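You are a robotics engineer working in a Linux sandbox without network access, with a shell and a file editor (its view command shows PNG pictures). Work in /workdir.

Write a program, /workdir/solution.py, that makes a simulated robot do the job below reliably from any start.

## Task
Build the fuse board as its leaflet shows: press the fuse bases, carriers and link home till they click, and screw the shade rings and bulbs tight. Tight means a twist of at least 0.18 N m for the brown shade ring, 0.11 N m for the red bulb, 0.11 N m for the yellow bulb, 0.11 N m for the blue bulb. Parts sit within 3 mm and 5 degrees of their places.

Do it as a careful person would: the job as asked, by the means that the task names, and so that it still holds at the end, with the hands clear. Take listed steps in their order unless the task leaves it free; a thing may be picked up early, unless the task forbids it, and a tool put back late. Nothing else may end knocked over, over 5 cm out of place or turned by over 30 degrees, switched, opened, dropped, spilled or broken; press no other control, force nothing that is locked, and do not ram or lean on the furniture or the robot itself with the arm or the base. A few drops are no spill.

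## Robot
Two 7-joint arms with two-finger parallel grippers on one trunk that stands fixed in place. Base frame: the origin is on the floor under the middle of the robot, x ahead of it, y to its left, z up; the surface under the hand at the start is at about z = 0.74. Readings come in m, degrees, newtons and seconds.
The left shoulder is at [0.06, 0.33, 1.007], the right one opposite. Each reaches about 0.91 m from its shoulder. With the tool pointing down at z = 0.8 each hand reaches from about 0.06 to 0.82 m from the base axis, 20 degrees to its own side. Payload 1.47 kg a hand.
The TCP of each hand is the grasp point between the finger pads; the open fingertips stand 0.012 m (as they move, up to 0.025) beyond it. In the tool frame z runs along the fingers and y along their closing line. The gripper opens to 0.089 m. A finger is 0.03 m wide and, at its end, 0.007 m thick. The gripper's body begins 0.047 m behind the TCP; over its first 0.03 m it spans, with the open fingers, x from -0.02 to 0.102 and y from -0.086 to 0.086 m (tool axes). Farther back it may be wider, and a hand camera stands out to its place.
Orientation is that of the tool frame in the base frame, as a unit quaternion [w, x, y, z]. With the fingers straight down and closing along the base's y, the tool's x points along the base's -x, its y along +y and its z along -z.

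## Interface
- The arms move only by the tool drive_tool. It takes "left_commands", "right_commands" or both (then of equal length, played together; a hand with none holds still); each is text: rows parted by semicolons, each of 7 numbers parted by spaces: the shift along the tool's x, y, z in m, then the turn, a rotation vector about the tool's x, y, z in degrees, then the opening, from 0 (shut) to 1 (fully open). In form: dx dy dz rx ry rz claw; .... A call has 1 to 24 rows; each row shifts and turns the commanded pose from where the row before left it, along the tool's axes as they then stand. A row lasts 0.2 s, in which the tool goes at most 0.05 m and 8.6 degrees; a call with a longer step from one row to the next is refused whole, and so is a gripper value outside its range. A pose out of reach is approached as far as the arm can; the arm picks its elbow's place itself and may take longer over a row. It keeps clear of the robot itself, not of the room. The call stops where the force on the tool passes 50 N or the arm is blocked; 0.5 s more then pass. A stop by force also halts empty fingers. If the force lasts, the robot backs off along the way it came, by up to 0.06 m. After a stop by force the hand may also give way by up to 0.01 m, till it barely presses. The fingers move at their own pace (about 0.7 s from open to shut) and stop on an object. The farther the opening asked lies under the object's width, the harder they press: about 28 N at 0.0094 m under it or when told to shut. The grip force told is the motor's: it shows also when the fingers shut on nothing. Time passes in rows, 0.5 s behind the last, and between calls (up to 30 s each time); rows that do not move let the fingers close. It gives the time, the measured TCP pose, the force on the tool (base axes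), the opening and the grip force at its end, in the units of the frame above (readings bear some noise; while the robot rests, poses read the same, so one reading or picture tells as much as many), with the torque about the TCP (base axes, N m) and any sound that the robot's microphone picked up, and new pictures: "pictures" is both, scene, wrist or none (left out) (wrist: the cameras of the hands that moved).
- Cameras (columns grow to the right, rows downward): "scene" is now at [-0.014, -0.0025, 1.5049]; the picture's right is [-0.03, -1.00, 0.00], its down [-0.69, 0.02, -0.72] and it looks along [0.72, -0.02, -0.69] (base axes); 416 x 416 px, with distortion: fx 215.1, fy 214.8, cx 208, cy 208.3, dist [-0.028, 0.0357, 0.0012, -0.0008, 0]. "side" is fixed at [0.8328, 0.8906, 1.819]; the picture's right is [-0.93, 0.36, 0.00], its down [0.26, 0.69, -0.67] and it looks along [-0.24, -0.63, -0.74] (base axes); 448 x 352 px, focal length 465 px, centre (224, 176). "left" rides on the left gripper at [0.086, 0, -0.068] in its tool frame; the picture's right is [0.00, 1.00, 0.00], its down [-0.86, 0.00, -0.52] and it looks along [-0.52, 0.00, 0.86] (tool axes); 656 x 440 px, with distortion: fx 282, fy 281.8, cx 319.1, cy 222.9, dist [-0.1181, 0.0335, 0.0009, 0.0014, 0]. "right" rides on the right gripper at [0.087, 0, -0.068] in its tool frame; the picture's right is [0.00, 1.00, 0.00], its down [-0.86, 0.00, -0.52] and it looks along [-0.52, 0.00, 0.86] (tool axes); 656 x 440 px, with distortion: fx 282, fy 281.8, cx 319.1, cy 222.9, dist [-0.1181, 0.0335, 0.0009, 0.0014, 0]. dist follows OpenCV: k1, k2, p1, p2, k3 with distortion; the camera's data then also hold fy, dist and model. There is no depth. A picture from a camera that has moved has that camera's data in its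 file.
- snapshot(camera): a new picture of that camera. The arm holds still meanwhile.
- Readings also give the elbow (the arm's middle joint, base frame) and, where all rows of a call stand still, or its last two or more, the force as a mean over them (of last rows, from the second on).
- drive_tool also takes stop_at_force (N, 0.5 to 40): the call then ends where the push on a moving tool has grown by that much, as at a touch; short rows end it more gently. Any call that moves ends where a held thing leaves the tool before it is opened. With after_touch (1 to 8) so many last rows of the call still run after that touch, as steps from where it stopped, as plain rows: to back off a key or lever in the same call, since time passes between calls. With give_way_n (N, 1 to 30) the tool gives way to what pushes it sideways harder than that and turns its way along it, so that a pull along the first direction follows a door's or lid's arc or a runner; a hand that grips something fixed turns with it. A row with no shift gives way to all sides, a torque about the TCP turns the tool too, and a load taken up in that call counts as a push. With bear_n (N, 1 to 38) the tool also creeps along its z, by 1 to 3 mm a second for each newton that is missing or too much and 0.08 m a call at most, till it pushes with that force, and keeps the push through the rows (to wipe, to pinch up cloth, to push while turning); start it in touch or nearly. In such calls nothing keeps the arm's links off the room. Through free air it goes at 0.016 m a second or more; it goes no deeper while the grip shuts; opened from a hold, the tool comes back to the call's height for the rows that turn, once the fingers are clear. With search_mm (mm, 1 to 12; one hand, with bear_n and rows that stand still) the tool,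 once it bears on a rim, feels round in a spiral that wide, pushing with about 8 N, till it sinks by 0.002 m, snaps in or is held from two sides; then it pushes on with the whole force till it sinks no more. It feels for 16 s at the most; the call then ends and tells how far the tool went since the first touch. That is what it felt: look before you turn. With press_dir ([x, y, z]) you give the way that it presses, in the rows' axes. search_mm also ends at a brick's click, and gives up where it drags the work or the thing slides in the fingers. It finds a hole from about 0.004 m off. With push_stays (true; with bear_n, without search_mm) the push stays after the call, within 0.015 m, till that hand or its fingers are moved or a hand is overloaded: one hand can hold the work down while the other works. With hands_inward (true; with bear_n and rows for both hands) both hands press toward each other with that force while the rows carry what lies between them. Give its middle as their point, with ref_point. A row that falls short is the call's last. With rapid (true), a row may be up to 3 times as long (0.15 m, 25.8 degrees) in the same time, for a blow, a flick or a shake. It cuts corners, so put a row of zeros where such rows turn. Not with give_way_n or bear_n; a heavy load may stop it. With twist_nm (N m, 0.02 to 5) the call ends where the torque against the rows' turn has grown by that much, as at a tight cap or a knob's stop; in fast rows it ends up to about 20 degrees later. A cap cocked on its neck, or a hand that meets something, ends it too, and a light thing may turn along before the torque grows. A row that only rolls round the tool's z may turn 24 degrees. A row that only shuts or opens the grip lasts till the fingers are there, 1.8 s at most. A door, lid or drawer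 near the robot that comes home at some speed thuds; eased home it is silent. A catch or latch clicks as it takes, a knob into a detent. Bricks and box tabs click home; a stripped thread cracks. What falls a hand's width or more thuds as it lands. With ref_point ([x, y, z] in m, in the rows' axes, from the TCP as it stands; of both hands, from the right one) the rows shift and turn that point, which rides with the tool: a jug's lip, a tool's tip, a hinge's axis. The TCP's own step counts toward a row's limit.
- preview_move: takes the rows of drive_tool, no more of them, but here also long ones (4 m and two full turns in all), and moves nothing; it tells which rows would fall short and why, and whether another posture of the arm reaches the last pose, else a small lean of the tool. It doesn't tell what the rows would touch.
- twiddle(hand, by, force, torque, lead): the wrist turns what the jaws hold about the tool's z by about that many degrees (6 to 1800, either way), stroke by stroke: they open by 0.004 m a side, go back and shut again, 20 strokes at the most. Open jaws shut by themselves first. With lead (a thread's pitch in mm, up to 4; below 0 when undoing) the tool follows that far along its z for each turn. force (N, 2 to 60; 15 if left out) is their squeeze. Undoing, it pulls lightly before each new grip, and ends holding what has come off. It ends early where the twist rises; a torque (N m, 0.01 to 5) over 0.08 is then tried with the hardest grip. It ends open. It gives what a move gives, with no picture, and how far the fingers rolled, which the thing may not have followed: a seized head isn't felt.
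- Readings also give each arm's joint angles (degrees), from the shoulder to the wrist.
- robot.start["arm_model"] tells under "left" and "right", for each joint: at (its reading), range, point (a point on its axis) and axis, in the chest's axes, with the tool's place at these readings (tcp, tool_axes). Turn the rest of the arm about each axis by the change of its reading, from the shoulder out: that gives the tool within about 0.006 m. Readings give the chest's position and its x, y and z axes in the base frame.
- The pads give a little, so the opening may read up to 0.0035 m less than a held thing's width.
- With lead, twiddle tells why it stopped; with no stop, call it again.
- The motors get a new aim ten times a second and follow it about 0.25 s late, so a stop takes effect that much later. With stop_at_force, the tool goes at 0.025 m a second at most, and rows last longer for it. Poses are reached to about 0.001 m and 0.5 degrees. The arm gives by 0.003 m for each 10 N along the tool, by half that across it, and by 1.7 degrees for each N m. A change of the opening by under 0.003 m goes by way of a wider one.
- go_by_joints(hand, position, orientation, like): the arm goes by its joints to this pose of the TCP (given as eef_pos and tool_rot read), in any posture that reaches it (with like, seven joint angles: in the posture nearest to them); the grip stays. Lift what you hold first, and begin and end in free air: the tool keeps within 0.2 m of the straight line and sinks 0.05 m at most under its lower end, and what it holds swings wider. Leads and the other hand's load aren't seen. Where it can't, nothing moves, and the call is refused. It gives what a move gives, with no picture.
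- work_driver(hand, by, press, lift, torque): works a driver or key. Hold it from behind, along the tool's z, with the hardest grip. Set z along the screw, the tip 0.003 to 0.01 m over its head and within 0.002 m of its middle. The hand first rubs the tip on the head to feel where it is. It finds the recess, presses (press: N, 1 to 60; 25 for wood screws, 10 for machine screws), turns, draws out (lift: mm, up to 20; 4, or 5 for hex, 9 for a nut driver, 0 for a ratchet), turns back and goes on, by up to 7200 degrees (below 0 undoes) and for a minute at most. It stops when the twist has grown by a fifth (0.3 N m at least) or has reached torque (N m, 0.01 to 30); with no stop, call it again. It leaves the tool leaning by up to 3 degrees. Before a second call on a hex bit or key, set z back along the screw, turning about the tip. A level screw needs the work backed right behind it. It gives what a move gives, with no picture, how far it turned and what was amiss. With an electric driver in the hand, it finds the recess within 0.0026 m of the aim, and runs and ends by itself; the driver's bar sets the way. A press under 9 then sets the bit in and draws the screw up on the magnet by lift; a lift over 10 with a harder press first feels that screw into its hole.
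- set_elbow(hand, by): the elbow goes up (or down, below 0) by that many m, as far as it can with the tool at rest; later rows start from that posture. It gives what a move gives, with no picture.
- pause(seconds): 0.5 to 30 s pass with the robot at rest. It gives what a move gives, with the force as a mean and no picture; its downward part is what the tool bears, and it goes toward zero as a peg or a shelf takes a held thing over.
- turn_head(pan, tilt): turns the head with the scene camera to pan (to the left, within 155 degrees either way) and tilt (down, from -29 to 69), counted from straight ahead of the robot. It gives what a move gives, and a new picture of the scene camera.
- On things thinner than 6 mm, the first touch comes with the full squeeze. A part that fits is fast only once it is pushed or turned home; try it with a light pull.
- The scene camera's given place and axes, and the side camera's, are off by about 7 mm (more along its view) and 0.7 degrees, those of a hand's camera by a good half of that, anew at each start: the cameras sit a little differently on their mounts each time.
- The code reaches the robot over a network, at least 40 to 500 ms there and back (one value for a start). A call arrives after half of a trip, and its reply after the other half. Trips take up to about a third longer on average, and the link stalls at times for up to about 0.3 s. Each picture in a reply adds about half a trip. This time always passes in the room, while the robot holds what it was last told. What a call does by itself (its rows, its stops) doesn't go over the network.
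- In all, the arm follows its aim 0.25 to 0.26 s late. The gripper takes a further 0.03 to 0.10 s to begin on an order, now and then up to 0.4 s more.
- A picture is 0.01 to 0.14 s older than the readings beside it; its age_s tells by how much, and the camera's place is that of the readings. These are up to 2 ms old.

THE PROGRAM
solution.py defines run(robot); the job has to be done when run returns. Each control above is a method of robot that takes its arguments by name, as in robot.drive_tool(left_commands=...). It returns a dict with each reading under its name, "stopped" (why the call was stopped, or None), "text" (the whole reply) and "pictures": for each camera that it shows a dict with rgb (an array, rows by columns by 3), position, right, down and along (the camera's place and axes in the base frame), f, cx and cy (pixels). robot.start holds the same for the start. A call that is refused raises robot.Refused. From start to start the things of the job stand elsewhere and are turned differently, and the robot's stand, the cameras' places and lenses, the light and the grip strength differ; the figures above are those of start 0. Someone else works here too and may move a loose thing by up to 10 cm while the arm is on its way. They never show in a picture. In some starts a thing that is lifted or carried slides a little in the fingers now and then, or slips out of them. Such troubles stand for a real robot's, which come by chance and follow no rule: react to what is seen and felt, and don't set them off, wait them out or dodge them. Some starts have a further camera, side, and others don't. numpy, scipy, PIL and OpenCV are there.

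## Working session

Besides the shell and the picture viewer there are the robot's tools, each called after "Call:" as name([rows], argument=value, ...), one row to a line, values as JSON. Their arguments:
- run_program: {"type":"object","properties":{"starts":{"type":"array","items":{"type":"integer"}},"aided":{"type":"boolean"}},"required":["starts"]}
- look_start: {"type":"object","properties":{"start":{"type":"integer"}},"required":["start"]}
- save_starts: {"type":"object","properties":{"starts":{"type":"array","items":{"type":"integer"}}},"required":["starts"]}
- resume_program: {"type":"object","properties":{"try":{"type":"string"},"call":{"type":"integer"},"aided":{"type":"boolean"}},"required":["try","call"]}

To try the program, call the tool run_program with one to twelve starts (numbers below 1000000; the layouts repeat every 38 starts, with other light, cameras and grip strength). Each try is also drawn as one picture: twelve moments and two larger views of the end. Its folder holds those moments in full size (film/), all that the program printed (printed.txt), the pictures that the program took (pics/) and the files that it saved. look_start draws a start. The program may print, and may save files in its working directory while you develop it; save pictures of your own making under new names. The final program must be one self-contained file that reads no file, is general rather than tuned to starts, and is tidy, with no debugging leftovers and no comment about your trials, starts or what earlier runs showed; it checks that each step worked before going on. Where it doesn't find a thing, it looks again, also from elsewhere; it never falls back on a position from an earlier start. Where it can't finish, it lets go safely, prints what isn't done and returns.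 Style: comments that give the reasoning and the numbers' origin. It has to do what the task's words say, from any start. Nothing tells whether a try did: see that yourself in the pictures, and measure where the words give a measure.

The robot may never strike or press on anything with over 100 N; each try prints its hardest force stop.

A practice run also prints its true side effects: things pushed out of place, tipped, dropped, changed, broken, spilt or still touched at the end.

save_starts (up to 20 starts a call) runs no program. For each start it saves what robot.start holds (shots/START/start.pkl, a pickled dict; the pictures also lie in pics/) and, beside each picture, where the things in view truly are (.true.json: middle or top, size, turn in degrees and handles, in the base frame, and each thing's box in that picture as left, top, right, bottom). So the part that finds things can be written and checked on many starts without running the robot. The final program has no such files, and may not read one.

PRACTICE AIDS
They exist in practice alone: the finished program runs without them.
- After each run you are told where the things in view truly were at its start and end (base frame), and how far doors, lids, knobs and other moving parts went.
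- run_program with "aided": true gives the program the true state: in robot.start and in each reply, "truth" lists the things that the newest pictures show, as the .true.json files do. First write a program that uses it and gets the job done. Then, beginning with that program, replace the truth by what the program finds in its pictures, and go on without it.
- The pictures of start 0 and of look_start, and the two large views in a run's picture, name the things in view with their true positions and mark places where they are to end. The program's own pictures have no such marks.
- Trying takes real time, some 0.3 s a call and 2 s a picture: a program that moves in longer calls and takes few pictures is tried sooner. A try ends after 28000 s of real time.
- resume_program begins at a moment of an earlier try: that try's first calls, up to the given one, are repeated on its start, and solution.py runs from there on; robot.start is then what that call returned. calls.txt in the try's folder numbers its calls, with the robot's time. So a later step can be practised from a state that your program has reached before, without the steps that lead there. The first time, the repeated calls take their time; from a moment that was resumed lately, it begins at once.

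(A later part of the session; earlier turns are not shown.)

```bash
cd /workdir; cat src/m5_find.py
```

```text
# ---------------------------------------------------------------- finding parts

# How much a pixel's label (columns) speaks for a surface of some colour (rows) being there.
# The shaded sides of a light part may look just like the beige table.
LIKENESS = np.array([[0, 0, 0, 0, 0, 0, 0, 0, 0],
                     [0, 1, -0.6, 0.4, -0.2, 0, -0.2, -2, -0.5],
                     [0, 0, 1, 0.8, -0.6, 0, -0.6, -2, -2],
                     [0, 0.8, 0.3, 1, -0.3, -0.3, -0.3, -1.5, -0.5],
                     [0, -0.4, -0.4, -0.3, 1, -1, -1, -2, -2],
                     [0, -0.4, -0.4, -0.3, -1, 1, -1, -2, -2],
                     [0, -0.4, -0.4, -0.3, -1, -1, 1, -2, -2]], np.float32)


class Part:
    """A part that has been found. `home` is set once it sits on the board, `fast` once it has clicked
    or is tight, and `doubtful` when it may no longer be where `pose` says."""

    def __init__(self, kind, pose, quality=0.0):
        self.kind, self.pose, self.quality = kind, pose, quality
        self.home, self.fast, self.doubtful = None, False, False


class Votes:
    """For each 3 mm cell of a box in the board's frame, how far the pictures agree on a part's colour there."""
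    CELL = 3.0

    def __init__(self, views, box, bench):
        axes = [np.arange(box[i], box[i + 1], self.CELL) for i in (0, 2, 4)]
        self.frame = inv(bench.to_board) @ shift(box[0::2])
        self.size = np.array([len(axis) for axis in axes])
        self.volumes = {colour: np.zeros(self.size, np.float32) for colour in (LIGHT, DARK, RED, YELLOW, BLUE)}
        likeness = np.hstack([np.minimum(LIKENESS, 0), LIKENESS])
        for layer, z in enumerate(axes[2]):
            points = moved(inv(bench.to_board), grid(*axes[:2], [z]))
            counts = np.zeros((len(points), 18), np.float32)
            for view in views:
                near = np.flatnonzero(length(points - origin(view.camera)) < 450)
                if len(near):
                    planes = np.dstack([view.labels + np.uint8(9) * view.plain, view.floor.view(np.uint8), view.hidden])
                    code, floor, hidden = sample(planes, view.project(points[near]), cv2.INTER_NEAREST).T
                    counts[near, code] += (hidden == 0) & (floor.view(np.int8) < z + 3)
            buried = bench.above(points, 0) < -2
            for colour, volume in self.volumes.items():
                mean = counts @ likeness[colour] / (counts.sum(1) + 1)
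                volume[..., layer] = np.where(buried, -1, np.maximum(mean, -1)).reshape(self.size[:2])

    def score(self, kind, poses):
        """High where the part lies in cells of its colour and is surrounded by others."""
        def mean(points):
            cells = moved(inv(self.frame) @ poses, points) / self.CELL
            return ndimage.map_coordinates(self.volumes[kind.shape.colour], cells.T, order=1, cval=-1).mean(0)
        return mean(kind.shape.core) - 0.4 * mean(kind.shape.shell) - 0.2 * kind.oddness(poses)

    def blobs(self, colour):
        """The biggest patches of a colour, seen from above."""
        mass = ndimage.uniform_filter(np.maximum(self.volumes[colour], 0).sum(2), 3)
        patches, count = ndimage.label(ndimage.binary_fill_holes(mass > 0.7))
        order = np.argsort(-ndimage.sum(mass, patches, np.arange(count) + 1))
        return [ndimage.binary_dilation(patches == index + 1, iterations=4)[..., None] for index in order[:5]]

    def clear(self, part):
        """Takes a found part out of the vote, with the cells above it that its outlines enclose."""
        cells = np.round(moved(inv(self.frame) @ part.pose, part.kind.shape.skin) / self.CELL).astype(int)
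        cells = cells[np.all((cells >= 0) & (cells < self.size), 1)]
        footprint = np.zeros(self.size[:2], bool)
        footprint[cells[:, 0], cells[:, 1]] = True
        footprint = ndimage.binary_dilation(ndimage.binary_fill_holes(footprint))
        for volume in self.volumes.values():
            volume[footprint] = np.minimum(volume[footprint], -0.3)

    def guesses(self, kind, count, random, region):
        """Tries the shape at every likely place in every way that it can lie, and polishes the best."""
        shape, volume = kind.shape, np.pad(self.volumes[kind.shape.colour], 18, constant_values=-1)
        blurred = ndimage.uniform_filter(np.maximum(volume, 0), 15 if kind.stage in (2, 3) else 5)
        blurred = (blurred[18:-18, 18:-18, 18:-18] * region)[::2, ::2, ::2]
        likely = np.argsort(-blurred.ravel())[:min(6000, np.sum(blurred > 0.3 * blurred.max()))]
        seeds = 2 * np.array(np.unravel_index(likely, blurred.shape)).T
        if not len(seeds):
            return []
        strides = np.array(volume.strides) // volume.itemsize
        starts, found = (seeds + 18) @ strides, []
        for rest, odd in zip(kind.rests, kind.oddness(kind.rests)):
            offsets = np.round(moved(rest, np.vstack([shape.core, shape.shell])) / self.CELL).astype(int) @ strides
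            few = np.argpartition(-volume.take(offsets[:12, None] + starts).sum(0), min(60, len(starts) - 1))[:60]
            values = volume.take(offsets[:, None] + starts[few])
            scores = values[:70].mean(0) - 0.4 * values[70:].mean(0) - 0.2 * odd
            found += [(scores[i], seeds[few[i]], rest) for i in np.argsort(-scores)[:12 if shape.round else 4]]
        found.sort(key=lambda entry: -entry[0])
        poses = self.frame @ np.array([shift(self.CELL * seed) @ rest for _, seed, rest in found])
        guesses = []
        while len(poses) and len(guesses) < count:
            pose = poses[0]
            same_place = length(origin(poses) - origin(pose)) < 16
            crowded = sum(length(origin(other) - origin(pose)) < 25 for other in guesses) >= (1 if shape.round else 3)
            poses = poses[~(same_place & (crowded | (difference(kind, poses, pose)[1] < 25)))]
            for spread in (3, 2.5, 2, 1.5, 1, 0.7):
                steps = random.normal(0, spread, (2, 80, 3))
                trials = pose @ shift(steps[0]) @ turn(steps[1], 2.5)
                best = np.argsort(-self.score(kind, trials))[:6]
                pose = pose @ shift(steps[0, best].mean(0)) @ turn(steps[1, best].mean(0), 2.5)
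            guesses.append(pose)
        return guesses


def difference(kind, poses, pose):
    """Distance and angle between poses of a part, leaving out turns that make no difference to it."""
    relative = inv(pose) @ poses
    yaw = np.degrees(np.arccos(np.minimum(abs(relative[..., 1, 1]), 1)))
    return length(origin(relative)), np.maximum(lean(relative), 0 if kind.shape.round else yaw)


def sits_over(kind, pose, home, rise):
    """Whether a part stands on the axis of a home, at most `rise` above it."""
    x, y, z = origin(pose - home)
    return np.hypot(x, y) < 2.5 and -2.5 < z < rise and difference(kind, pose, home)[1] < 6


def good_views(views, shape, pose, terrain, count=6):
    """The nearest pictures that show most of the part."""
    points = moved(pose, shape.core)
    shown = np.array([np.mean(view.sees(points) & in_sight(view, points, terrain)) for view in views])
    cost = np.array([length(origin(view.camera) - origin(pose)) for view in views]) / np.maximum(shown, 0.01)
    return [views[i] for i in np.argsort(cost)[:count] if shown[i] > 0.4 and cost[i] < 750]


def seen_edges(shape, pose, view, terrain):
    edges = carried(pose, shape.outline(moved(inv(pose), origin(view.camera)[None])[0]))
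    return edges[view.sees(edges[:, :3]) & in_sight(view, edges[:, :3], terrain)]


def nudged(pose, axes, steps):
    """The pose shifted along, and turned about, the given axes; a step is 3 lengths and 3 angles."""
    return shift(steps[..., :3] @ axes.T) @ turn_about(origin(pose), steps[..., 3:] @ axes.T) @ pose


def fit_part(shape, pose, views, terrain, radii, spreads=(10,) * 3 + (15,) * 3, axes=np.eye(3)):
    """Pulls the shape's edges onto the pictures' edges. `spreads` tell how far the pose may be off, in mm
    along and degrees about the given axes. Returns the pose and the share of edge points that agree."""
    total, share = np.zeros(6), 0.0
    for radius in radii:
        rows, offsets, tried = [], [], 0
        for view in views:
            edges = seen_edges(shape, pose, view, terrain)
            if len(edges):
                slopes, offset, strength = view.match(edges, radius)
                row = np.hstack([slopes @ axes, np.radians(np.cross(edges[:, :3] - origin(pose), slopes)) @ axes])
                rows.append(row[strength > 4])
                offsets.append(offset[strength > 4])
                tried += len(edges)
        if tried < 12:
            return pose, 0.0
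        step, rest = solve_robustly(np.vstack(rows), np.concatenate(offsets), max(radius / 5, 0.4), 1 / np.array(spreads), -total)
        pose, total, share = nudged(pose, axes, step), total + step, np.sum(abs(rest) < 0.8) / tried
    return pose, share


def relocate(shape, expected, view, terrain, reach, spreads, axes=np.eye(3), margin=0.08):
    """Finds a part in one close picture. It is most likely within `spreads` of the expected pose, but all
    poses within `reach` are tried; one of those has to score `margin` more. Returns pose and score (up to 1)."""
    def score(pose):  # strong edges count more, and so do those that would show a shift
        edges = seen_edges(shape, pose, view, terrain)
        if len(edges) < 8:
            return 0.0
        slopes, offset, strength = view.match(edges, 3)
        weights = length(unit(slopes) @ axes * (reach[:3] > 0)) + 0.1
        return np.sum(weights * np.minimum(strength / 16, 1) * np.exp(-(offset / 1.1) ** 2)) / (weights.sum() + 3)

    reach, stride = np.array(reach), np.repeat((1.5, 3.5), 3)
    steps = stride * grid(*[np.arange(-n, n + 1) for n in np.round(reach / stride)])
    edges = shape.outline(moved(inv(expected), origin(view.camera)[None])[0])
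    rough = view.edge_support(nudged(expected, axes, steps), edges)
    best = fit_part(shape, expected, [view], terrain, (5, 4, 3, 2, 2), spreads, axes)[0]
    top = score(best)
    for _ in range(5):
        step = steps[rough.argmax()]
        rough[abs((steps - step) / stride).max(1) < 2.5] = -1
        pose = fit_part(shape, nudged(expected, axes, step), [view], terrain, (5, 4, 3, 2, 2), np.maximum(spreads, reach / 4), axes)[0]
        if score(pose) > top + margin:
            best, top, margin = pose, score(pose), 0
    return best, top


def colour_match(shape, pose, views, terrain):
    """How well the part's colours agree with the pictures (up to 1), and how much of its colour spills round it."""
    agreement, spill = [[0]], [[0]]
    for view in views:
        picture = view.render(shape, pose)
        core, edge, ring = (cv2.morphologyEx(picture, way, np.ones((size, size), np.uint8)) > 0
                            for way, size in ((cv2.MORPH_ERODE, 3), (cv2.MORPH_DILATE, 3), (cv2.MORPH_DILATE, 9)))
        core &= (view.hidden == 0) & (view.floor < (terrain.to_board @ pose)[2, 3] + 5)
        likeness = LIKENESS[picture[core], view.labels[core]]
        agreement.append(np.minimum(likeness, np.where(view.plain[core], 1, 0.3)))
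        spill.append(view.labels[ring & ~edge & view.plain] == shape.colour)
    return np.concatenate(agreement).mean(), np.concatenate(spill).mean()


def examine(kind, guess, views, bench, tilt=15.0):
    """Fits a guess to the pictures and rates it by its edges and colours and by how it rests on the bench."""
    shape, views = kind.shape, good_views(views, kind.shape, guess, bench)
    if len(views) < 2:
        return Part(kind, guess)
    pose, share = fit_part(shape, guess, views, bench, (7, 5, 4, 3, 2, 2), (10, 10, 10, tilt, tilt, 15))
    agreement, spill = colour_match(shape, pose, views, bench)
    clearance = np.percentile(bench.above(moved(pose, shape.skin[::3]), -2), 0.1)
    resting = np.interp(clearance, (-9, -3, 2.5, 6), (0, 1, 1, 0.75))
    if any(sits_over(kind, bench.to_board @ pose, home, kind.entry + 2) for home in kind.homes):
        resting = 1
    wobbly = kind.stage == 4 and 2 < lean(pose) < 50  # a bulb stands straight or lies
    usual = 0.75 if wobbly else 1.05 if tilt < 1 else 1 - 0.2 * kind.oddness(pose)
    part = Part(kind, pose, share * np.interp(agreement, (-0.3, 0.3, 1), (0, 0.85, 1)) * (1 - spill) * resting * usual)
    part.info = np.array([share, agreement, spill, clearance, len(views)])
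    return part


def best_posture(part, views, bench):
    """A part's outline may be much the same when it lies another way, so try those ways too."""
    kind, pose = part.kind, part.pose
    middle = moved(pose, np.array([GLOBE if kind.stage == 4 else (0, 0, 0)]))[0]
    level = shift(middle) @ upright(pose[:3, 2]) @ shift(-middle) @ pose
    if kind.stage == 4:
        others = turn_about(middle, unit(circle(1, 0, 6)[:, :3]), np.full(6, 77.0)) @ level if lean(pose) > 30 else []
    else:
        others = [pose @ turn(Y, angle) for angle in ((90, 180, 270), (-30, 30), (180,), (180,))[kind.stage]]
    parts = [examine(kind, level, views, bench, 0.02)] + [examine(kind, other, views, bench) for other in [level, *others]]
    best = max([part, *parts], key=lambda part: part.quality)
    return best_posture(best, views, bench) if best.quality > part.quality + 0.08 else best


def search(kinds, views, box, bench, known):
    """Finds parts of the given kinds (a kind may be listed several times) in a box of the board's frame.
    Bulky kinds go first and only sure fits are taken at first, as a small shape also fits inside a big part."""
    if not kinds:
        return []
    votes, random = Votes(views, np.array(box), bench), np.random.default_rng(0)
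    kinds, found = sorted(kinds, key=lambda kind: (kind.shape.colour == DARK, -kind.shape.cells.astype(bool).sum())), []
    for part in known:
        votes.clear(part)
    for limit, count in ((0.62, 3), (0.55, 8), (0.45, 4)):
        for kind in list(kinds):
            groups = [votes.guesses(kind, count, random, region) for region in (votes.blobs(kind.shape.colour) if count == 4 else [1])]
            if count == 8:  # colours tell little on the holders, so parts that have begun to go in are tried outright
                groups.append([inv(bench.to_board) @ shift(z * Z) @ home for home in kind.homes for z in np.arange(2, kind.entry, 5)])
            parts = []
            for guesses in groups:
                fits = [examine(kind, guess, views, bench) for guess in guesses]
                fits = [part for part in fits if all(length(origin(part.pose - other.pose)) > 15 for other in known + found)]
                parts += [best_posture(part, views, bench) for part in sorted(fits, key=lambda part: part.quality)[-1:] if part.quality > 0.1]
            best = max(parts, key=lambda part: part.quality, default=None)
            if best and best.quality > limit:
                kinds.remove(kind)
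                found.append(best)
                votes.clear(best)
    return found
```

Call:
run_program(starts=[0,3,5,6,12,27], aided=true)

```text
start 0: the program ran to its end; ended at 1435 s after 835 calls; force stops 0; side effects: none; picture: runs/023_start0/film.png
truly, at the start (base frame, m): cream lamp dome middle [0.548, -0.21, 0.764], turned 90.0 degrees; cream lamp dome middle [0.62, -0.446, 0.752], turned 136.0 degrees; cream lamp dome middle [0.466, -0.328, 0.758], turned -65.0 degrees; large fuse base middle [0.542, 0.322, 0.767], turned -87.0 degrees; large fuse carrier middle [0.657, 0.268, 0.768], turned 157.0 degrees; brown shade ring middle [0.407, -0.103, 0.746], turned -6.0 degrees; red bulb middle [0.792, -0.141, 0.789], turned 171.0 degrees; medium fuse base middle [0.464, 0.079, 0.76], turned -111.0 degrees; medium fuse carrier middle [0.681, 0.39, 0.766], turned 91.0 degrees; brown shade ring middle [0.719, -0.447, 0.746], turned -38.0 degrees; yellow bulb middle [0.573, -0.295, 0.789], turned 54.0 degrees; small fuse base middle [0.546, 0.38, 0.763], turned 87.0 degrees; small fuse carrier middle [0.777, 0.377, 0.764], turned -100.0 degrees; brown shade ring middle [0.617, -0.226, 0.758], turned -89.0 degrees; blue bulb middle [0.798, -0.241, 0.789], turned 164.0 degrees; black neutral link middle [0.593, 0.261, 0.763], turned 65.0 degrees
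truly, at the end (base frame, m): cream lamp dome middle [0.689, 0.111, 0.794], turned 73.0 degrees; cream lamp dome middle [0.688, -0.064, 0.794], turned 178.0 degrees; cream lamp dome middle [0.689, 0.024, 0.794], turned 59.0 degrees; large fuse base middle [0.589, 0.11, 0.797], turned -90.0 degrees; large fuse carrier middle [0.59, 0.11, 0.819], turned -90.0 degrees; brown shade ring middle [0.689, 0.023, 0.812], turned -32.0 degrees; red bulb middle [0.792, -0.141, 0.789], turned 171.0 degrees; medium fuse base middle [0.589, 0.023, 0.795], turned -91.0 degrees; medium fuse carrier middle [0.589, 0.023, 0.815], turned 89.0 degrees; brown shade ring middle [0.689, -0.064, 0.812], turned -9.0 degrees; yellow bulb middle [0.573, -0.295, 0.789], turned 54.0 degrees; small fuse base middle [0.589, -0.064, 0.793], turned 90.0 degrees; small fuse carrier middle [0.589, -0.064, 0.811], turned -90.0 degrees; brown shade ring middle [0.689, 0.11, 0.812], turned -66.0 degrees; blue bulb middle [0.798, -0.241, 0.789], turned 164.0 degrees; black neutral link middle [0.588, -0.123, 0.806], turned -90.0 degrees
fast 13 calls 835 cpu 94 MB 325 troubles 15

start 3: the program ran to its end; ended at 1348 s after 890 calls; force stops 0; side effects: none; picture: runs/023_start3/film.png
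truly, at the start (base frame, m): cream lamp dome middle [0.511, -0.169, 0.752], turned 139.0 degrees; cream lamp dome middle [0.6, -0.448, 0.752], turned 75.0 degrees; cream lamp dome middle [0.516, -0.055, 0.758], turned -136.0 degrees; large fuse base middle [0.508, 0.219, 0.761], turned -158.0 degrees; large fuse carrier middle [0.811, 0.276, 0.773], turned -101.0 degrees; brown shade ring middle [0.67, -0.306, 0.758], turned -179.0 degrees; red bulb middle [0.721, -0.425, 0.777], turned -65.0 degrees; medium fuse base middle [0.522, 0.09, 0.753], turned -179.0 degrees; medium fuse carrier middle [0.792, 0.357, 0.771], turned 22.0 degrees; brown shade ring middle [0.539, -0.277, 0.757], turned -4.0 degrees; yellow bulb middle [0.52, -0.35, 0.777], turned 52.0 degrees; small fuse base middle [0.511, 0.339, 0.757], turned 68.0 degrees; small fuse carrier middle [0.602, 0.267, 0.764], turned -107.0 degrees; brown shade ring middle [0.824, -0.466, 0.746], turned -118.0 degrees; blue bulb middle [0.845, -0.031, 0.789], turned 98.0 degrees; black neutral link middle [0.695, 0.343, 0.763], turned 39.0 degrees
truly, at the end (base frame, m): cream lamp dome middle [0.74, 0.023, 0.794], turned 2.0 degrees; cream lamp dome middle [0.738, -0.064, 0.794], turned -104.0 degrees; cream lamp dome middle [0.74, 0.109, 0.794], turned -123.0 degrees; large fuse base middle [0.64, 0.11, 0.797], turned -91.0 degrees; large fuse carrier middle [0.64, 0.11, 0.82], turned -91.0 degrees; brown shade ring middle [0.739, 0.023, 0.812], turned 138.0 degrees; red bulb middle [0.721, -0.425, 0.777], turned -65.0 degrees; medium fuse base middle [0.639, 0.023, 0.795], turned 89.0 degrees; medium fuse carrier middle [0.64, 0.023, 0.815], turned -91.0 degrees; brown shade ring middle [0.74, 0.11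, 0.812], turned 95.0 degrees; yellow bulb middle [0.52, -0.35, 0.777], turned 52.0 degrees; small fuse base middle [0.639, -0.064, 0.793], turned -91.0 degrees; small fuse carrier middle [0.639, -0.064, 0.811], turned -91.0 degrees; brown shade ring middle [0.739, -0.064, 0.812], turned -7.0 degrees; blue bulb middle [0.846, -0.031, 0.789], turned 98.0 degrees; black neutral link middle [0.639, -0.123, 0.806], turned 90.0 degrees
fast 13 calls 887 cpu 150 MB 349 troubles 16

start 5: the program ran to its end; ended at 3060 s after 2385 calls; force stops 0; side effects: none; picture: runs/023_start5/film.png
truly, at the start (base frame, m): cream lamp dome middle [0.521, -0.205, 0.764], turned 82.0 degrees; cream lamp dome middle [0.461, -0.118, 0.752], turned 17.0 degrees; cream lamp dome middle [0.587, -0.38, 0.764], turned 170.0 degrees; large fuse base middle [0.562, 0.301, 0.767], turned 95.0 degrees; large fuse carrier middle [0.461, 0.031, 0.759], turned 11.0 degrees; brown shade ring middle [0.785, 0.062, 0.758], turned -7.0 degrees; red bulb middle [0.477, -0.357, 0.777], turned 157.0 degrees; medium fuse base middle [0.563, 0.22, 0.765], turned -90.0 degrees; medium fuse carrier middle [0.461, 0.269, 0.759], turned -136.0 degrees; brown shade ring middle [0.612, -0.221, 0.758], turned 116.0 degrees; yellow bulb middle [0.76, -0.424, 0.777], turned 177.0 degrees; small fuse base middle [0.563, 0.355, 0.763], turned -90.0 degrees; small fuse carrier middle [0.462, 0.183, 0.752], turned 173.0 degrees; brown shade ring middle [0.711, -0.2, 0.758], turned 90.0 degrees; blue bulb middle [0.448, -0.274, 0.777], turned -162.0 degrees; black neutral link middle [0.787, 0.336, 0.763], turned -39.0 degrees
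truly, at the end (base frame, m): cream lamp dome middle [0.521, -0.205, 0.764], turned 82.0 degrees; cream lamp dome middle [0.461, -0.118, 0.752], turned 17.0 degrees; cream lamp dome middle [0.587, -0.38, 0.764], turned 170.0 degrees; large fuse base middle [0.588, 0.11, 0.797], turned 90.0 degrees; large fuse carrier middle [0.588, 0.11, 0.819], turned 90.0 degrees; brown shade ring middle [0.785, 0.062, 0.758], turned -7.0 degrees; red bulb middle [0.477, -0.357, 0.777], turned 157.0 degrees; medium fuse base middle [0.588, 0.023, 0.795], turned 90.0 degrees; medium fuse carrier middle [0.589, 0.023, 0.815], turned 90.0 degrees; brown shade ring middle [0.612, -0.221, 0.758], turned 116.0 degrees; yellow bulb middle [0.76, -0.424, 0.777], turned 177.0 degrees; small fuse base middle [0.588, -0.064, 0.793], turned 90.0 degrees; small fuse carrier middle [0.589, -0.064, 0.811], turned 90.0 degrees; brown shade ring middle [0.711, -0.2, 0.758], turned 90.0 degrees; blue bulb middle [0.448, -0.274, 0.777], turned -162.0 degrees; black neutral link middle [0.708, 0.192, 0.77], turned 147.0 degrees
fast 6 calls 2385 cpu 519 MB 343 troubles 2

start 6: the program ran to its end; ended at 1544 s after 814 calls; force stops 0; side effects: none; picture: runs/023_start6/film.png
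truly, at the start (base frame, m): cream lamp dome middle [0.449, -0.128, 0.752], turned -95.0 degrees; cream lamp dome middle [0.639, -0.364, 0.759], turned 103.0 degrees; cream lamp dome middle [0.728, -0.369, 0.758], turned 43.0 degrees; large fuse base middle [0.534, 0.288, 0.767], turned 79.0 degrees; large fuse carrier middle [0.665, 0.338, 0.769], turned -156.0 degrees; brown shade ring middle [0.654, -0.151, 0.758], turned 169.0 degrees; red bulb middle [0.763, -0.23, 0.792], turned 90.0 degrees; medium fuse base middle [0.474, 0.057, 0.761], turned -138.0 degrees; medium fuse carrier middle [0.465, 0.39, 0.759], turned -33.0 degrees; brown shade ring middle [0.649, -0.269, 0.758], turned 0.0 degrees; yellow bulb middle [0.779, -0.068, 0.789], turned 15.0 degrees; small fuse base middle [0.538, 0.382, 0.763], turned -2.0 degrees; small fuse carrier middle [0.785, 0.052, 0.771], turned -53.0 degrees; brown shade ring middle [0.351, -0.295, 0.746], turned 164.0 degrees; blue bulb middle [0.505, -0.242, 0.789], turned 113.0 degrees; black neutral link middle [0.787, 0.234, 0.763], turned 144.0 degrees
truly, at the end (base frame, m): cream lamp dome middle [0.688, 0.16, 0.794], turned 175.0 degrees; cream lamp dome middle [0.689, 0.073, 0.794], turned 141.0 degrees; cream lamp dome middle [0.688, -0.013, 0.794], turned -46.0 degrees; large fuse base middle [0.589, 0.16, 0.797], turned 90.0 degrees; large fuse carrier middle [0.589, 0.16, 0.819], turned -90.0 degrees; brown shade ring middle [0.689, 0.16, 0.812], turned 149.0 degrees; red bulb middle [0.763, -0.23, 0.792], turned 90.0 degrees; medium fuse base middle [0.589, 0.073, 0.795], turned 90.0 degrees; medium fuse carrier middle [0.589, 0.073, 0.815], turned -90.0 degrees; brown shade ring middle [0.689,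 0.073, 0.812], turned -44.0 degrees; yellow bulb middle [0.779, -0.068, 0.789], turned 15.0 degrees; small fuse base middle [0.589, -0.014, 0.793], turned -90.0 degrees; small fuse carrier middle [0.589, -0.014, 0.811], turned -90.0 degrees; brown shade ring middle [0.689, -0.014, 0.812], turned 124.0 degrees; blue bulb middle [0.505, -0.242, 0.789], turned 113.0 degrees; black neutral link middle [0.589, -0.073, 0.806], turned 90.0 degrees
fast 13 calls 813 cpu 77 MB 324 troubles 16

start 12: the program ran to its end; ended at 3158 s after 1904 calls; force stops 0; side effects: none; picture: runs/023_start12/film.png
truly, at the start (base frame, m): cream lamp dome middle [0.406, -0.036, 0.752], turned -78.0 degrees; cream lamp dome middle [0.735, -0.051, 0.764], turned -73.0 degrees; cream lamp dome middle [0.447, -0.356, 0.764], turned -91.0 degrees; large fuse base middle [0.604, 0.351, 0.767], turned 167.0 degrees; large fuse carrier middle [0.596, 0.213, 0.772], turned -64.0 degrees; brown shade ring middle [0.602, -0.208, 0.758], turned 60.0 degrees; red bulb middle [0.419, -0.232, 0.777], turned -18.0 degrees; medium fuse base middle [0.418, 0.136, 0.76], turned -58.0 degrees; medium fuse carrier middle [0.412, 0.257, 0.759], turned 121.0 degrees; brown shade ring middle [0.667, -0.434, 0.746], turned -77.0 degrees; yellow bulb middle [0.563, -0.318, 0.789], turned -61.0 degrees; small fuse base middle [0.513, 0.305, 0.763], turned -91.0 degrees; small fuse carrier middle [0.684, 0.263, 0.764], turned -116.0 degrees; brown shade ring middle [0.399, -0.431, 0.746], turned 12.0 degrees; blue bulb middle [0.598, -0.453, 0.777], turned 4.0 degrees; black neutral link middle [0.717, 0.355, 0.763], turned -134.0 degrees
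truly, at the end (base frame, m): cream lamp dome middle [0.637, 0.111, 0.794], turned 16.0 degrees; cream lamp dome middle [0.637, 0.025, 0.794], turned 130.0 degrees; cream lamp dome middle [0.638, -0.064, 0.794], turned -129.0 degrees; large fuse base middle [0.537, 0.111, 0.797], turned 90.0 degrees; large fuse carrier middle [0.538, 0.111, 0.82], turned -90.0 degrees; brown shade ring middle [0.637, 0.111, 0.812], turned 4.0 degrees; red bulb middle [0.637, 0.111, 0.839], turned 31.0 degrees; medium fuse base middle [0.537, 0.024, 0.795], turned 90.0 degrees; medium fuse carrier middle [0.538, 0.024, 0.815], turned 90.0 degrees; brown shade ring middle [0.637, 0.024, 0.812], turned 35.0 degrees; yellow bulb middle [0.637, 0.024, 0.839], turned 102.0 degrees; small fuse base middle [0.538, -0.063, 0.793], turned -90.0 degrees; small fuse carrier middle [0.538, -0.063, 0.811], turned 90.0 degrees; brown shade ring middle [0.638, -0.063, 0.812], turned 83.0 degrees; blue bulb middle [0.638, -0.063, 0.839], turned -160.0 degrees; black neutral link middle [0.538, -0.122, 0.806], turned -90.0 degrees
fast 14 calls 1903 cpu 236 MB 344 troubles 17

start 27: the program ran to its end; ended at 1294 s after 785 calls; force stops 0; side effects: none; picture: runs/023_start27/film.png
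truly, at the start (base frame, m): cream lamp dome middle [0.465, -0.002, 0.752], turned 14.0 degrees; cream lamp dome middle [0.456, -0.168, 0.752], turned 129.0 degrees; cream lamp dome middle [0.548, -0.404, 0.764], turned 90.0 degrees; large fuse base middle [0.563, 0.237, 0.767], turned -90.0 degrees; large fuse carrier middle [0.776, 0.138, 0.771], turned 1.0 degrees; brown shade ring middle [0.477, -0.508, 0.746], turned -176.0 degrees; red bulb middle [0.653, -0.403, 0.789], turned -77.0 degrees; medium fuse base middle [0.543, 0.153, 0.765], turned 84.0 degrees; medium fuse carrier middle [0.756, 0.297, 0.771], turned -60.0 degrees; brown shade ring middle [0.354, -0.393, 0.746], turned -71.0 degrees; yellow bulb middle [0.687, -0.305, 0.789], turned -95.0 degrees; small fuse base middle [0.459, 0.15, 0.751], turned -137.0 degrees; small fuse carrier middle [0.644, 0.324, 0.764], turned 96.0 degrees; brown shade ring middle [0.331, -0.233, 0.746], turned 161.0 degrees; blue bulb middle [0.657, -0.495, 0.777], turned 71.0 degrees; black neutral link middle [0.801, 0.028, 0.77], turned -177.0 degrees
truly, at the end (base frame, m): cream lamp dome middle [0.689, 0.06, 0.794], turned 33.0 degrees; cream lamp dome middle [0.688, -0.028, 0.794], turned -121.0 degrees; cream lamp dome middle [0.688, -0.113, 0.794], turned 61.0 degrees; large fuse base middle [0.588, 0.06, 0.797], turned -90.0 degrees; large fuse carrier middle [0.589, 0.06, 0.819], turned -90.0 degrees; brown shade ring middle [0.688, -0.114, 0.812], turned 25.0 degrees; red bulb middle [0.653, -0.403, 0.789], turned -77.0 degrees; medium fuse base middle [0.588, -0.027, 0.795], turned 90.0 degrees; medium fuse carrier middle [0.588, -0.027, 0.815], turned -90.0 degrees; brown shade ring middle [0.688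, -0.027, 0.812], turned 109.0 degrees; yellow bulb middle [0.687, -0.305, 0.789], turned -95.0 degrees; small fuse base middle [0.588, -0.114, 0.793], turned 90.0 degrees; small fuse carrier middle [0.588, -0.114, 0.811], turned 90.0 degrees; brown shade ring middle [0.688, 0.06, 0.812], turned 124.0 degrees; blue bulb middle [0.657, -0.495, 0.777], turned 71.0 degrees; black neutral link middle [0.594, -0.17, 0.812], turned 91.0 degrees
fast 13 calls 784 cpu 80 MB 320 troubles 15
```

```bash
cd /workdir; cut -c1-220 runs/023_start0/notes.txt
```

```text
80 found large fuse base 0.82 [542.   322.19 767.41] 0.00
80 found red bulb 0.85 [ 791.79 -141.23  788.6 ] 1.52
80 found yellow bulb 0.82 [ 572.81 -294.6   789.12] 0.00
80 found blue bulb 0.76 [ 797.62 -241.25  788.94] 0.00
80 found medium fuse base 0.72 [463.77  79.94 759.79] 10.13
80 found large fuse carrier 0.77 [657.08 267.51 768.41] 32.52
80 found small fuse base 0.77 [546.23 380.15 763.5 ] 0.00
80 found medium fuse carrier 0.70 [681.35 390.03 766.85] 114.25
80 found small fuse carrier 0.72 [777.06 376.28 764.12] 105.83
80 found lamp dome 0.75 [ 548.08 -209.89  764.25] 0.00
80 found lamp dome 0.70 [ 619.66 -445.59  751.73] 0.00
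80 found lamp dome 0.63 [ 465.73 -327.42  758.  ] 13.33
80 found shade ring 0.73 [ 405.62 -102.79  745.32] 1.75
80 found shade ring 0.77 [ 616.97 -225.7   758.27] 0.00
80 found shade ring 0.72 [ 718.55 -447.01  746.14] 0.00
80 found neutral link 0.60 [593.02 260.89 762.79] 104.06
80 move large fuse base left 40.00 0.00 0.00 False 0.04
84 confirm 0.84 (0.13 0.22)
87 gap 0.00
91 grip 0.65 [-0.02 -0.08  1.26] [-0.02  0.33 -0.01]
93 lowered [ 0.6  -0.04  1.86] [-0.3 -0.5 -0.8]
94 pressed [ 0.1  -0.34  0.76] [-4.9 -0.1 11.2] 1
99 board 0.91 [ 0.49 -0.64  0.  ] -0.10
99 seat 0.82 [-0.49 -0.04  1.07] 0.49
99 move medium fuse base right 70.00 10.13 0.00 False 0.10
105 confirm 0.69 (0.65 0.27)
108 gap -0.10
113 grip 0.79 [ 0.17 -0.05  0.07] [0.01 0.65 0.01]
115 lowered [-0.13  0.46  1.68] [-0.4  0.1  0.6]
116 pressed [-0.33  0.36  0.58] [-7.1 -2.4  9.1] 1
121 board 0.88 [-0.26  0.91  0.  ] 0.24
121 seat 0.88 [-0.32 -0.06  1.04] 0.50
121 move small fuse base left 56.00 0.00 0.00 False 0.01
126 confirm 0.79 (0.51 0.24)
129 gap 0.20
135 grip 0.78 [-0.04 -0.05  0.62] [-0.01 -0.09  0.  ]
137 lowered [ 0.18 -0.09  1.68] [-0.7  0.1  0.8]
138 pressed [0.28 0.01 0.38] [-4.8  3.7 11.7] 1
143 board 0.85 [ 0.08 -0.5   0.  ] -0.05
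143 seat 0.83 [-0.25  0.09  0.82] 0.44
143 move neutral link left 52.00 14.11 90.00 True 14.75
147 confirm 0.58 (0.06 0.18)
150 gap 0.20
156 grip 0.44 [-0.06 -0.05  0.84] [ 0.    1.91 -0.01]
158 down [0.58 0.24 0.43]
160 move neutral link right 33.80 62.53 40.00 False 6.53
166 confirm 0.57 (0.16 0.08)
169 gap 0.40
176 grip 0.62 [-0.52  0.02  0.44] [ 0.    0.53 -0.  ]
178 lowered [-0.11 -0.27 12.34] [ 0.2 -0.4  0.2]
179 STOP drive_tool stopped in row 2 (right hand): it sank and bears again, or is held from two sides; the commanded pose is now the measured one
179 searched [-0.11  0.53  0.24] 1
186 board 0.90 [-0.16  0.47 -0.  ] -0.06
186 seat 0.56 [ 0.11 -0.19 -0.22] 0.39
186 move large fuse carrier left 53.30 22.52 10.00 False 1.76
192 confirm 0.69 (1.83 0.68)
195 gap -0.00
200 grip 0.69 [-0.79 -0.06  0.59] [-0.01 -0.49 -0.  ]
202 lowered [ 0.23 -0.45  9.27] [ 0.8 -0.6 -1.2]
203 STOP drive_tool stopped in row 2 (left hand): it sank and bears again, or is held from two sides; the commanded pose is now the measured one
203 searched [ 0.53 -0.15  0.77] 1
208 board 0.75 [ 0.03 -0.81  0.  ] 0.00
208 seat 0.74 [0.18 0.26 1.06] 0.30
208 move medium fuse carrier left 66.00 5.76 120.00 True 15.29
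212 confirm 0.77 (0.36 0.36)
215 gap -0.20
219 grip 0.59 [-0.45 -0.01  0.24] [-0.03  0.08  0.03]
221 down [0.57 0.42 0.33]
223 move medium fuse carrier left 66.00 25.28 90.00 True 10.26
227 confirm 0.70 (0.59 0.30)
230 gap 0.30
236 grip 0.70 [-0.24 -0.08 -0.32] [0.   0.75 0.  ]
238 down [-0.1  -0.46 -0.11]
240 move medium fuse carrier left 14.00 39.61 0.00 False 1.30
245 confirm 0.72 (1.68 0.12)
248 gap 0.30
253 grip 0.63 [-0.24 -0.06 -0.29] [ 0.01  0.17 -0.03]
255 lowered [0.24 0.03 9.54] [ 0.  -0.2 -0.6]
256 STOP drive_tool stopped in row 2 (left hand): it sank and bears again, or is held from two sides; the commanded pose is now the measured one
256 searched [0.14 0.53 0.34] 1
261 board 0.83 [0.17 0.81 0.  ] -0.00
261 seat 0.76 [-0.13 -0.39  1.45] 0.56
261 move small fuse carrier left 8.00 1.83 90.00 True 17.32
266 confirm 0.63 (0.66 0.36)
269 gap 0.10
274 grip 0.58 [0.14 0.03 1.41] [ 0.   -0.6   0.01]
276 down [-0.67 -1.05  0.99]
278 move small fuse carrier left 14.00 46.22 0.00 False 1.76
283 confirm 0.72 (1.80 0.82)
286 gap -0.20
292 grip 0.60 [-0.02 -0.    0.04] [-0.03  0.05  0.03]
294 lowered [0.39 0.57 8.71] [-0.1  0.   0.3]
295 pressed [0.39 0.07 4.11] [-4.4  2.5 10.8] 0
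296 pressed [ 0.49 -0.23  0.01] [-8.7  5.7 23.4] 1
302 board 0.85 [ 0.66 -1.17  0.  ] -0.09
302 seat 0.62 [0.12 0.29 0.82] 0.11
302 move lamp dome left 57.20 10.00 10.00 False 0.72
307 confirm 0.81 (0.29 0.08)
310 gap -0.90
315 grip 0.79 [ 0.19 -0.09  0.33] [ 0.   -0.29  0.  ]
317 lowered [ 1.19  0.35 25.26] [1.2 0.6 0.4]
318 STOP drive_tool stopped in row 2 (left hand): it sank and bears again, or is held from two sides; the commanded pose is now the measured one
318 searched [-1.51 -0.05  0.16] 0
323 board 0.81 [-0.75  0.74  0.  ] 0.03
323 seat 0.70 [ 0.22 -0.58  0.51] 0.64
323 move lamp dome right 57.20 4.19 10.00 False 0.56
329 confirm 0.75 (0.77 0.11)
332 gap -1.70
337 grip 0.73 [0.38 0.02 0.31] [-0.01 -1.68 -0.  ]
341 lowered [-1.08 -0.36  1.97] [1.9 1.  0. ]
346 board 0.87 [0.11 0.44 0.  ] 0.04
346 seat 0.62 [ 0.03 -0.47 -0.36] 0.40
346 move lamp dome right 57.20 10.00 10.00 False 0.50
350 confirm 0.68 (0.94 0.18)
353 gap -0.70
358 grip 0.70 [-0.06  0.06 -0.65] [ 0.02 -0.3  -0.  ]
362 lowered [1.05 1.11 3.27] [-0.2 -0.2 -0.6]
363 STOP drive_tool stopped in row 2 (right hand): it sank and bears again, or is held from two sides; the commanded pose is now the measured one
363 searched [-0.05 -0.49  0.47] 0
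368 board 0.77 [0.43 0.04 0.  ] -0.09
368 seat 0.56 [ 0.01 -0.67 -0.04] 0.39
368 move shade ring right 50.00 20.00 20.00 False 3.10
373 confirm 0.64 (0.11 0.18)
376 gap 0.00
382 grip 0.63 [ 0.28  0.01 -0.04] [ 0.   -0.41  0.  ]
384 lowered [-0.14 -0.2   8.78] [-0.2  0.1  0. ]
385 STOP drive_tool stopped in row 2 (right hand): it sank and bears again, or is held from two sides; the commanded pose is now the measured one
385 searched [-0.64 -0.1   1.48] 0
386 start 9 False -0.03 [-0.6 -1.7  1.7]
388 strokes left 21 0.00
415 twists 450.00 -0.01 [-0.06  0.09  0.14  0.1   0.12  0.22  0.18  0.23  0.18] [ 0.1  0.5 -0.1]
435 twists 892.50 0.01 [-0.06  0.04  0.03  0.08  0.08  0.07  0.09  0.07  0.06] [-0.6  0.2  1. ]
444 twists 937.50 -0.02 [-0.1   0.17  0.24  0.21  0.26  0.41] [-0.5 -0.5  0.1]
445 turned 1035.00 61.60
449 board 0.86 [ 0.29 -0.14  0.  ] -0.05
449 seat 0.55 [-0.17  0.13  0.55] 0.40
449 move shade ring left 50.00 1.75 0.00 False 1.86
454 confirm 0.56 (0.45 0.08)
457 gap -0.40
463 grip 0.68 [ 0.64 -0.04 -0.34] [ 0.01  0.69 -0.  ]
465 lowered [-0.62 -0.15  1.22] [-1.2  1.2 -0.3]
466 start 16 False 0.03 [-0.3  1.1  1.4]
468 strokes left 21 0.00
493 twists 450.00 -0.01 [-0.1   0.09  0.1   0.12  0.12  0.07  0.15  0.13  0.14] [0.8 0.3 0.2]
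513 twists 855.00 0.01 [-0.    0.02  0.03  0.08  0.06  0.06  0.06  0.06  0.09] [-0.2 -0.2  0.1]
518 twists 907.50 -0.04 [-0.11  0.52] [-2.5 -0.2  1.6]
519 turned 960.00 61.40
523 board 0.92 [-0.08  0.32 -0.  ] -0.05
523 seat 0.52 [-0.09  0.02  0.56] 0.44
523 move shade ring right 50.00 20.00 20.00 False 2.48
528 confirm 0.49 (0.66 0.14)
531 gap -1.90
537 grip 0.74 [ 0.1  -0.    0.04] [ 0.   -0.61  0.  ]
539 lowered [-0.14  0.09  1.54] [-0.9 -0.1  0.1]
540 start 9 False 0.05 [ 0.7 -0.2  0. ]
542 strokes right 21 0.00
563 twists 300.00 0.04 [-0.04  0.06  0.09  0.1   0.11  0.12  0.1   0.1   0.18] [-1.   0.2 -1. ]
583 twists 750.00 0.02 [-0.04  0.07  0.06  0.09  0.07  0.07  0.08  0.07  0.07] [-0.7 -1.1  0.3]
589 twists 877.50 0.04 [-0.17  0.28  0.44] [ 0.2 -0.2 -0.4]
590 turned 1005.00 62.00
594 board 0.97 [ 0.01 -0.25  0.  ] -0.00
594 seat 0.43 [-0.11  0.03  0.44] 0.30
594 move red bulb right 44.00 20.57 20.00 False 1.29
598 confirm 0.26 (7.50 0.00)
PRINT Trying again: the red bulb is not where it was
610 found red bulb 0.69 [ 791.81 -140.26  789.36] 0.00
610 move red bulb right 44.00 20.00 20.00 False 1.27
614 confirm 0.23 (9.60 0.00)
PRINT Trying again: the red bulb is not where it was
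626 found red bulb 0.71 [ 791.67 -141.32  789.46] 0.00
626 move red bulb right 44.00 20.00 20.00 False 1.27
630 confirm 0.00 (0.00 0.00)
PRINT Trying again: the red bulb is not where it was
642 gone blue bulb
642 found blue bulb 0.71 [ 797.94 -240.9   788.25] 0.00
642 found red bulb 0.62 [ 792.16 -139.85  788.84] 0.00
642 move red bulb right 44.00 20.00 20.00 False 1.27
646 confirm 0.00 (0.00 0.00)
PRINT Trying again: the red bulb is not where it was
658 found red bulb 0.62 [ 791.88 -140.75  789.76] 0.00
658 move red bulb right 44.00 20.00 20.00 False 1.27
662 confirm 0.00 (0.00 0.00)
PRINT Trying again: the red bulb is not where it was
674 found red bulb 0.73 [ 792.11 -140.3   788.51] 0.00
674 move red bulb right 44.00 20.00 20.00 False 1.27
678 confirm 0.00 (0.00 0.00)
PRINT Trying again: the red bulb is not where it was
690 found red bulb 0.67 [ 791.98 -139.94  788.1 ] 0.00
690 move red bulb right 44.00 20.00 20.00 False 1.27
694 confirm 0.00 (0.00 0.00)
PRINT Trying again: the red bulb is not where it was
706 gone blue bulb
706 found red bulb 0.77 [ 792.21 -139.98  789.31] 0.00
706 found blue bulb 0.71 [ 798.07 -240.74  788.71] 0.00
706 move red bulb right 44.00 20.00 20.00 False 1.27
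710 confirm 0.00 (0.00 0.00)
PRINT Trying again: the red bulb is not where it was
722 found red bulb 0.65 [ 792.24 -140.29  788.83] 1.42
722 move red bulb right 44.00 19.67 20.00 False 1.26
726 confirm 0.22 (9.60 0.00)
PRINT Trying again: the red bulb is not where it was
738 found red bulb 0.60 [ 792.1  -141.07  789.68] 0.00
738 move red bulb right 44.00 20.00 20.00 False 1.27
742 confirm 0.00 (0.00 0.00)
PRINT Trying again: the red bulb is not where it was
754 found red bulb 0.79 [ 791.9  -139.86  789.06] 0.00
754 move red bulb right 44.00 20.00 20.00 False 1.27
758 confirm 0.00 (0.00 0.00)
PRINT Trying again: the red bulb is not where it was
770 found red bulb 0.69 [ 791.69 -140.82  789.14] 0.00
770 move red bulb right 44.00 20.00 20.00 False 1.27
774 confirm 0.23 (8.08 0.00)
PRINT Trying again: the red bulb is not where it was
786 gone blue bulb
786 found red bulb 0.77 [ 792.17 -140.18  788.56] 1.46
786 found blue bulb 0.72 [ 797.67 -240.55  788.27] 0.00
786 move red bulb right 44.00 20.28 20.00 False 1.28
790 confirm 0.10 (10.82 0.00)
PRINT Trying again: the red bulb is not where it was
802 found red bulb 0.77 [ 792.01 -140.    789.47] 0.00
802 move red bulb right 44.00 20.00 20.00 False 1.27
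806 confirm 0.00 (0.00 0.00)
PRINT Trying again: the red bulb is not where it was
818 found red bulb 0.67 [ 792.3  -140.13  788.64] 0.00
818 move red bulb right 44.00 20.00 20.00 False 1.27
822 confirm 0.00 (0.00 0.00)
PRINT Trying again: the red bulb is not where it was
834 found red bulb 0.70 [ 791.97 -141.02  790.09] 0.00
PRINT fast 13 calls 835 cpu 94 MB 325 troubles 15
```

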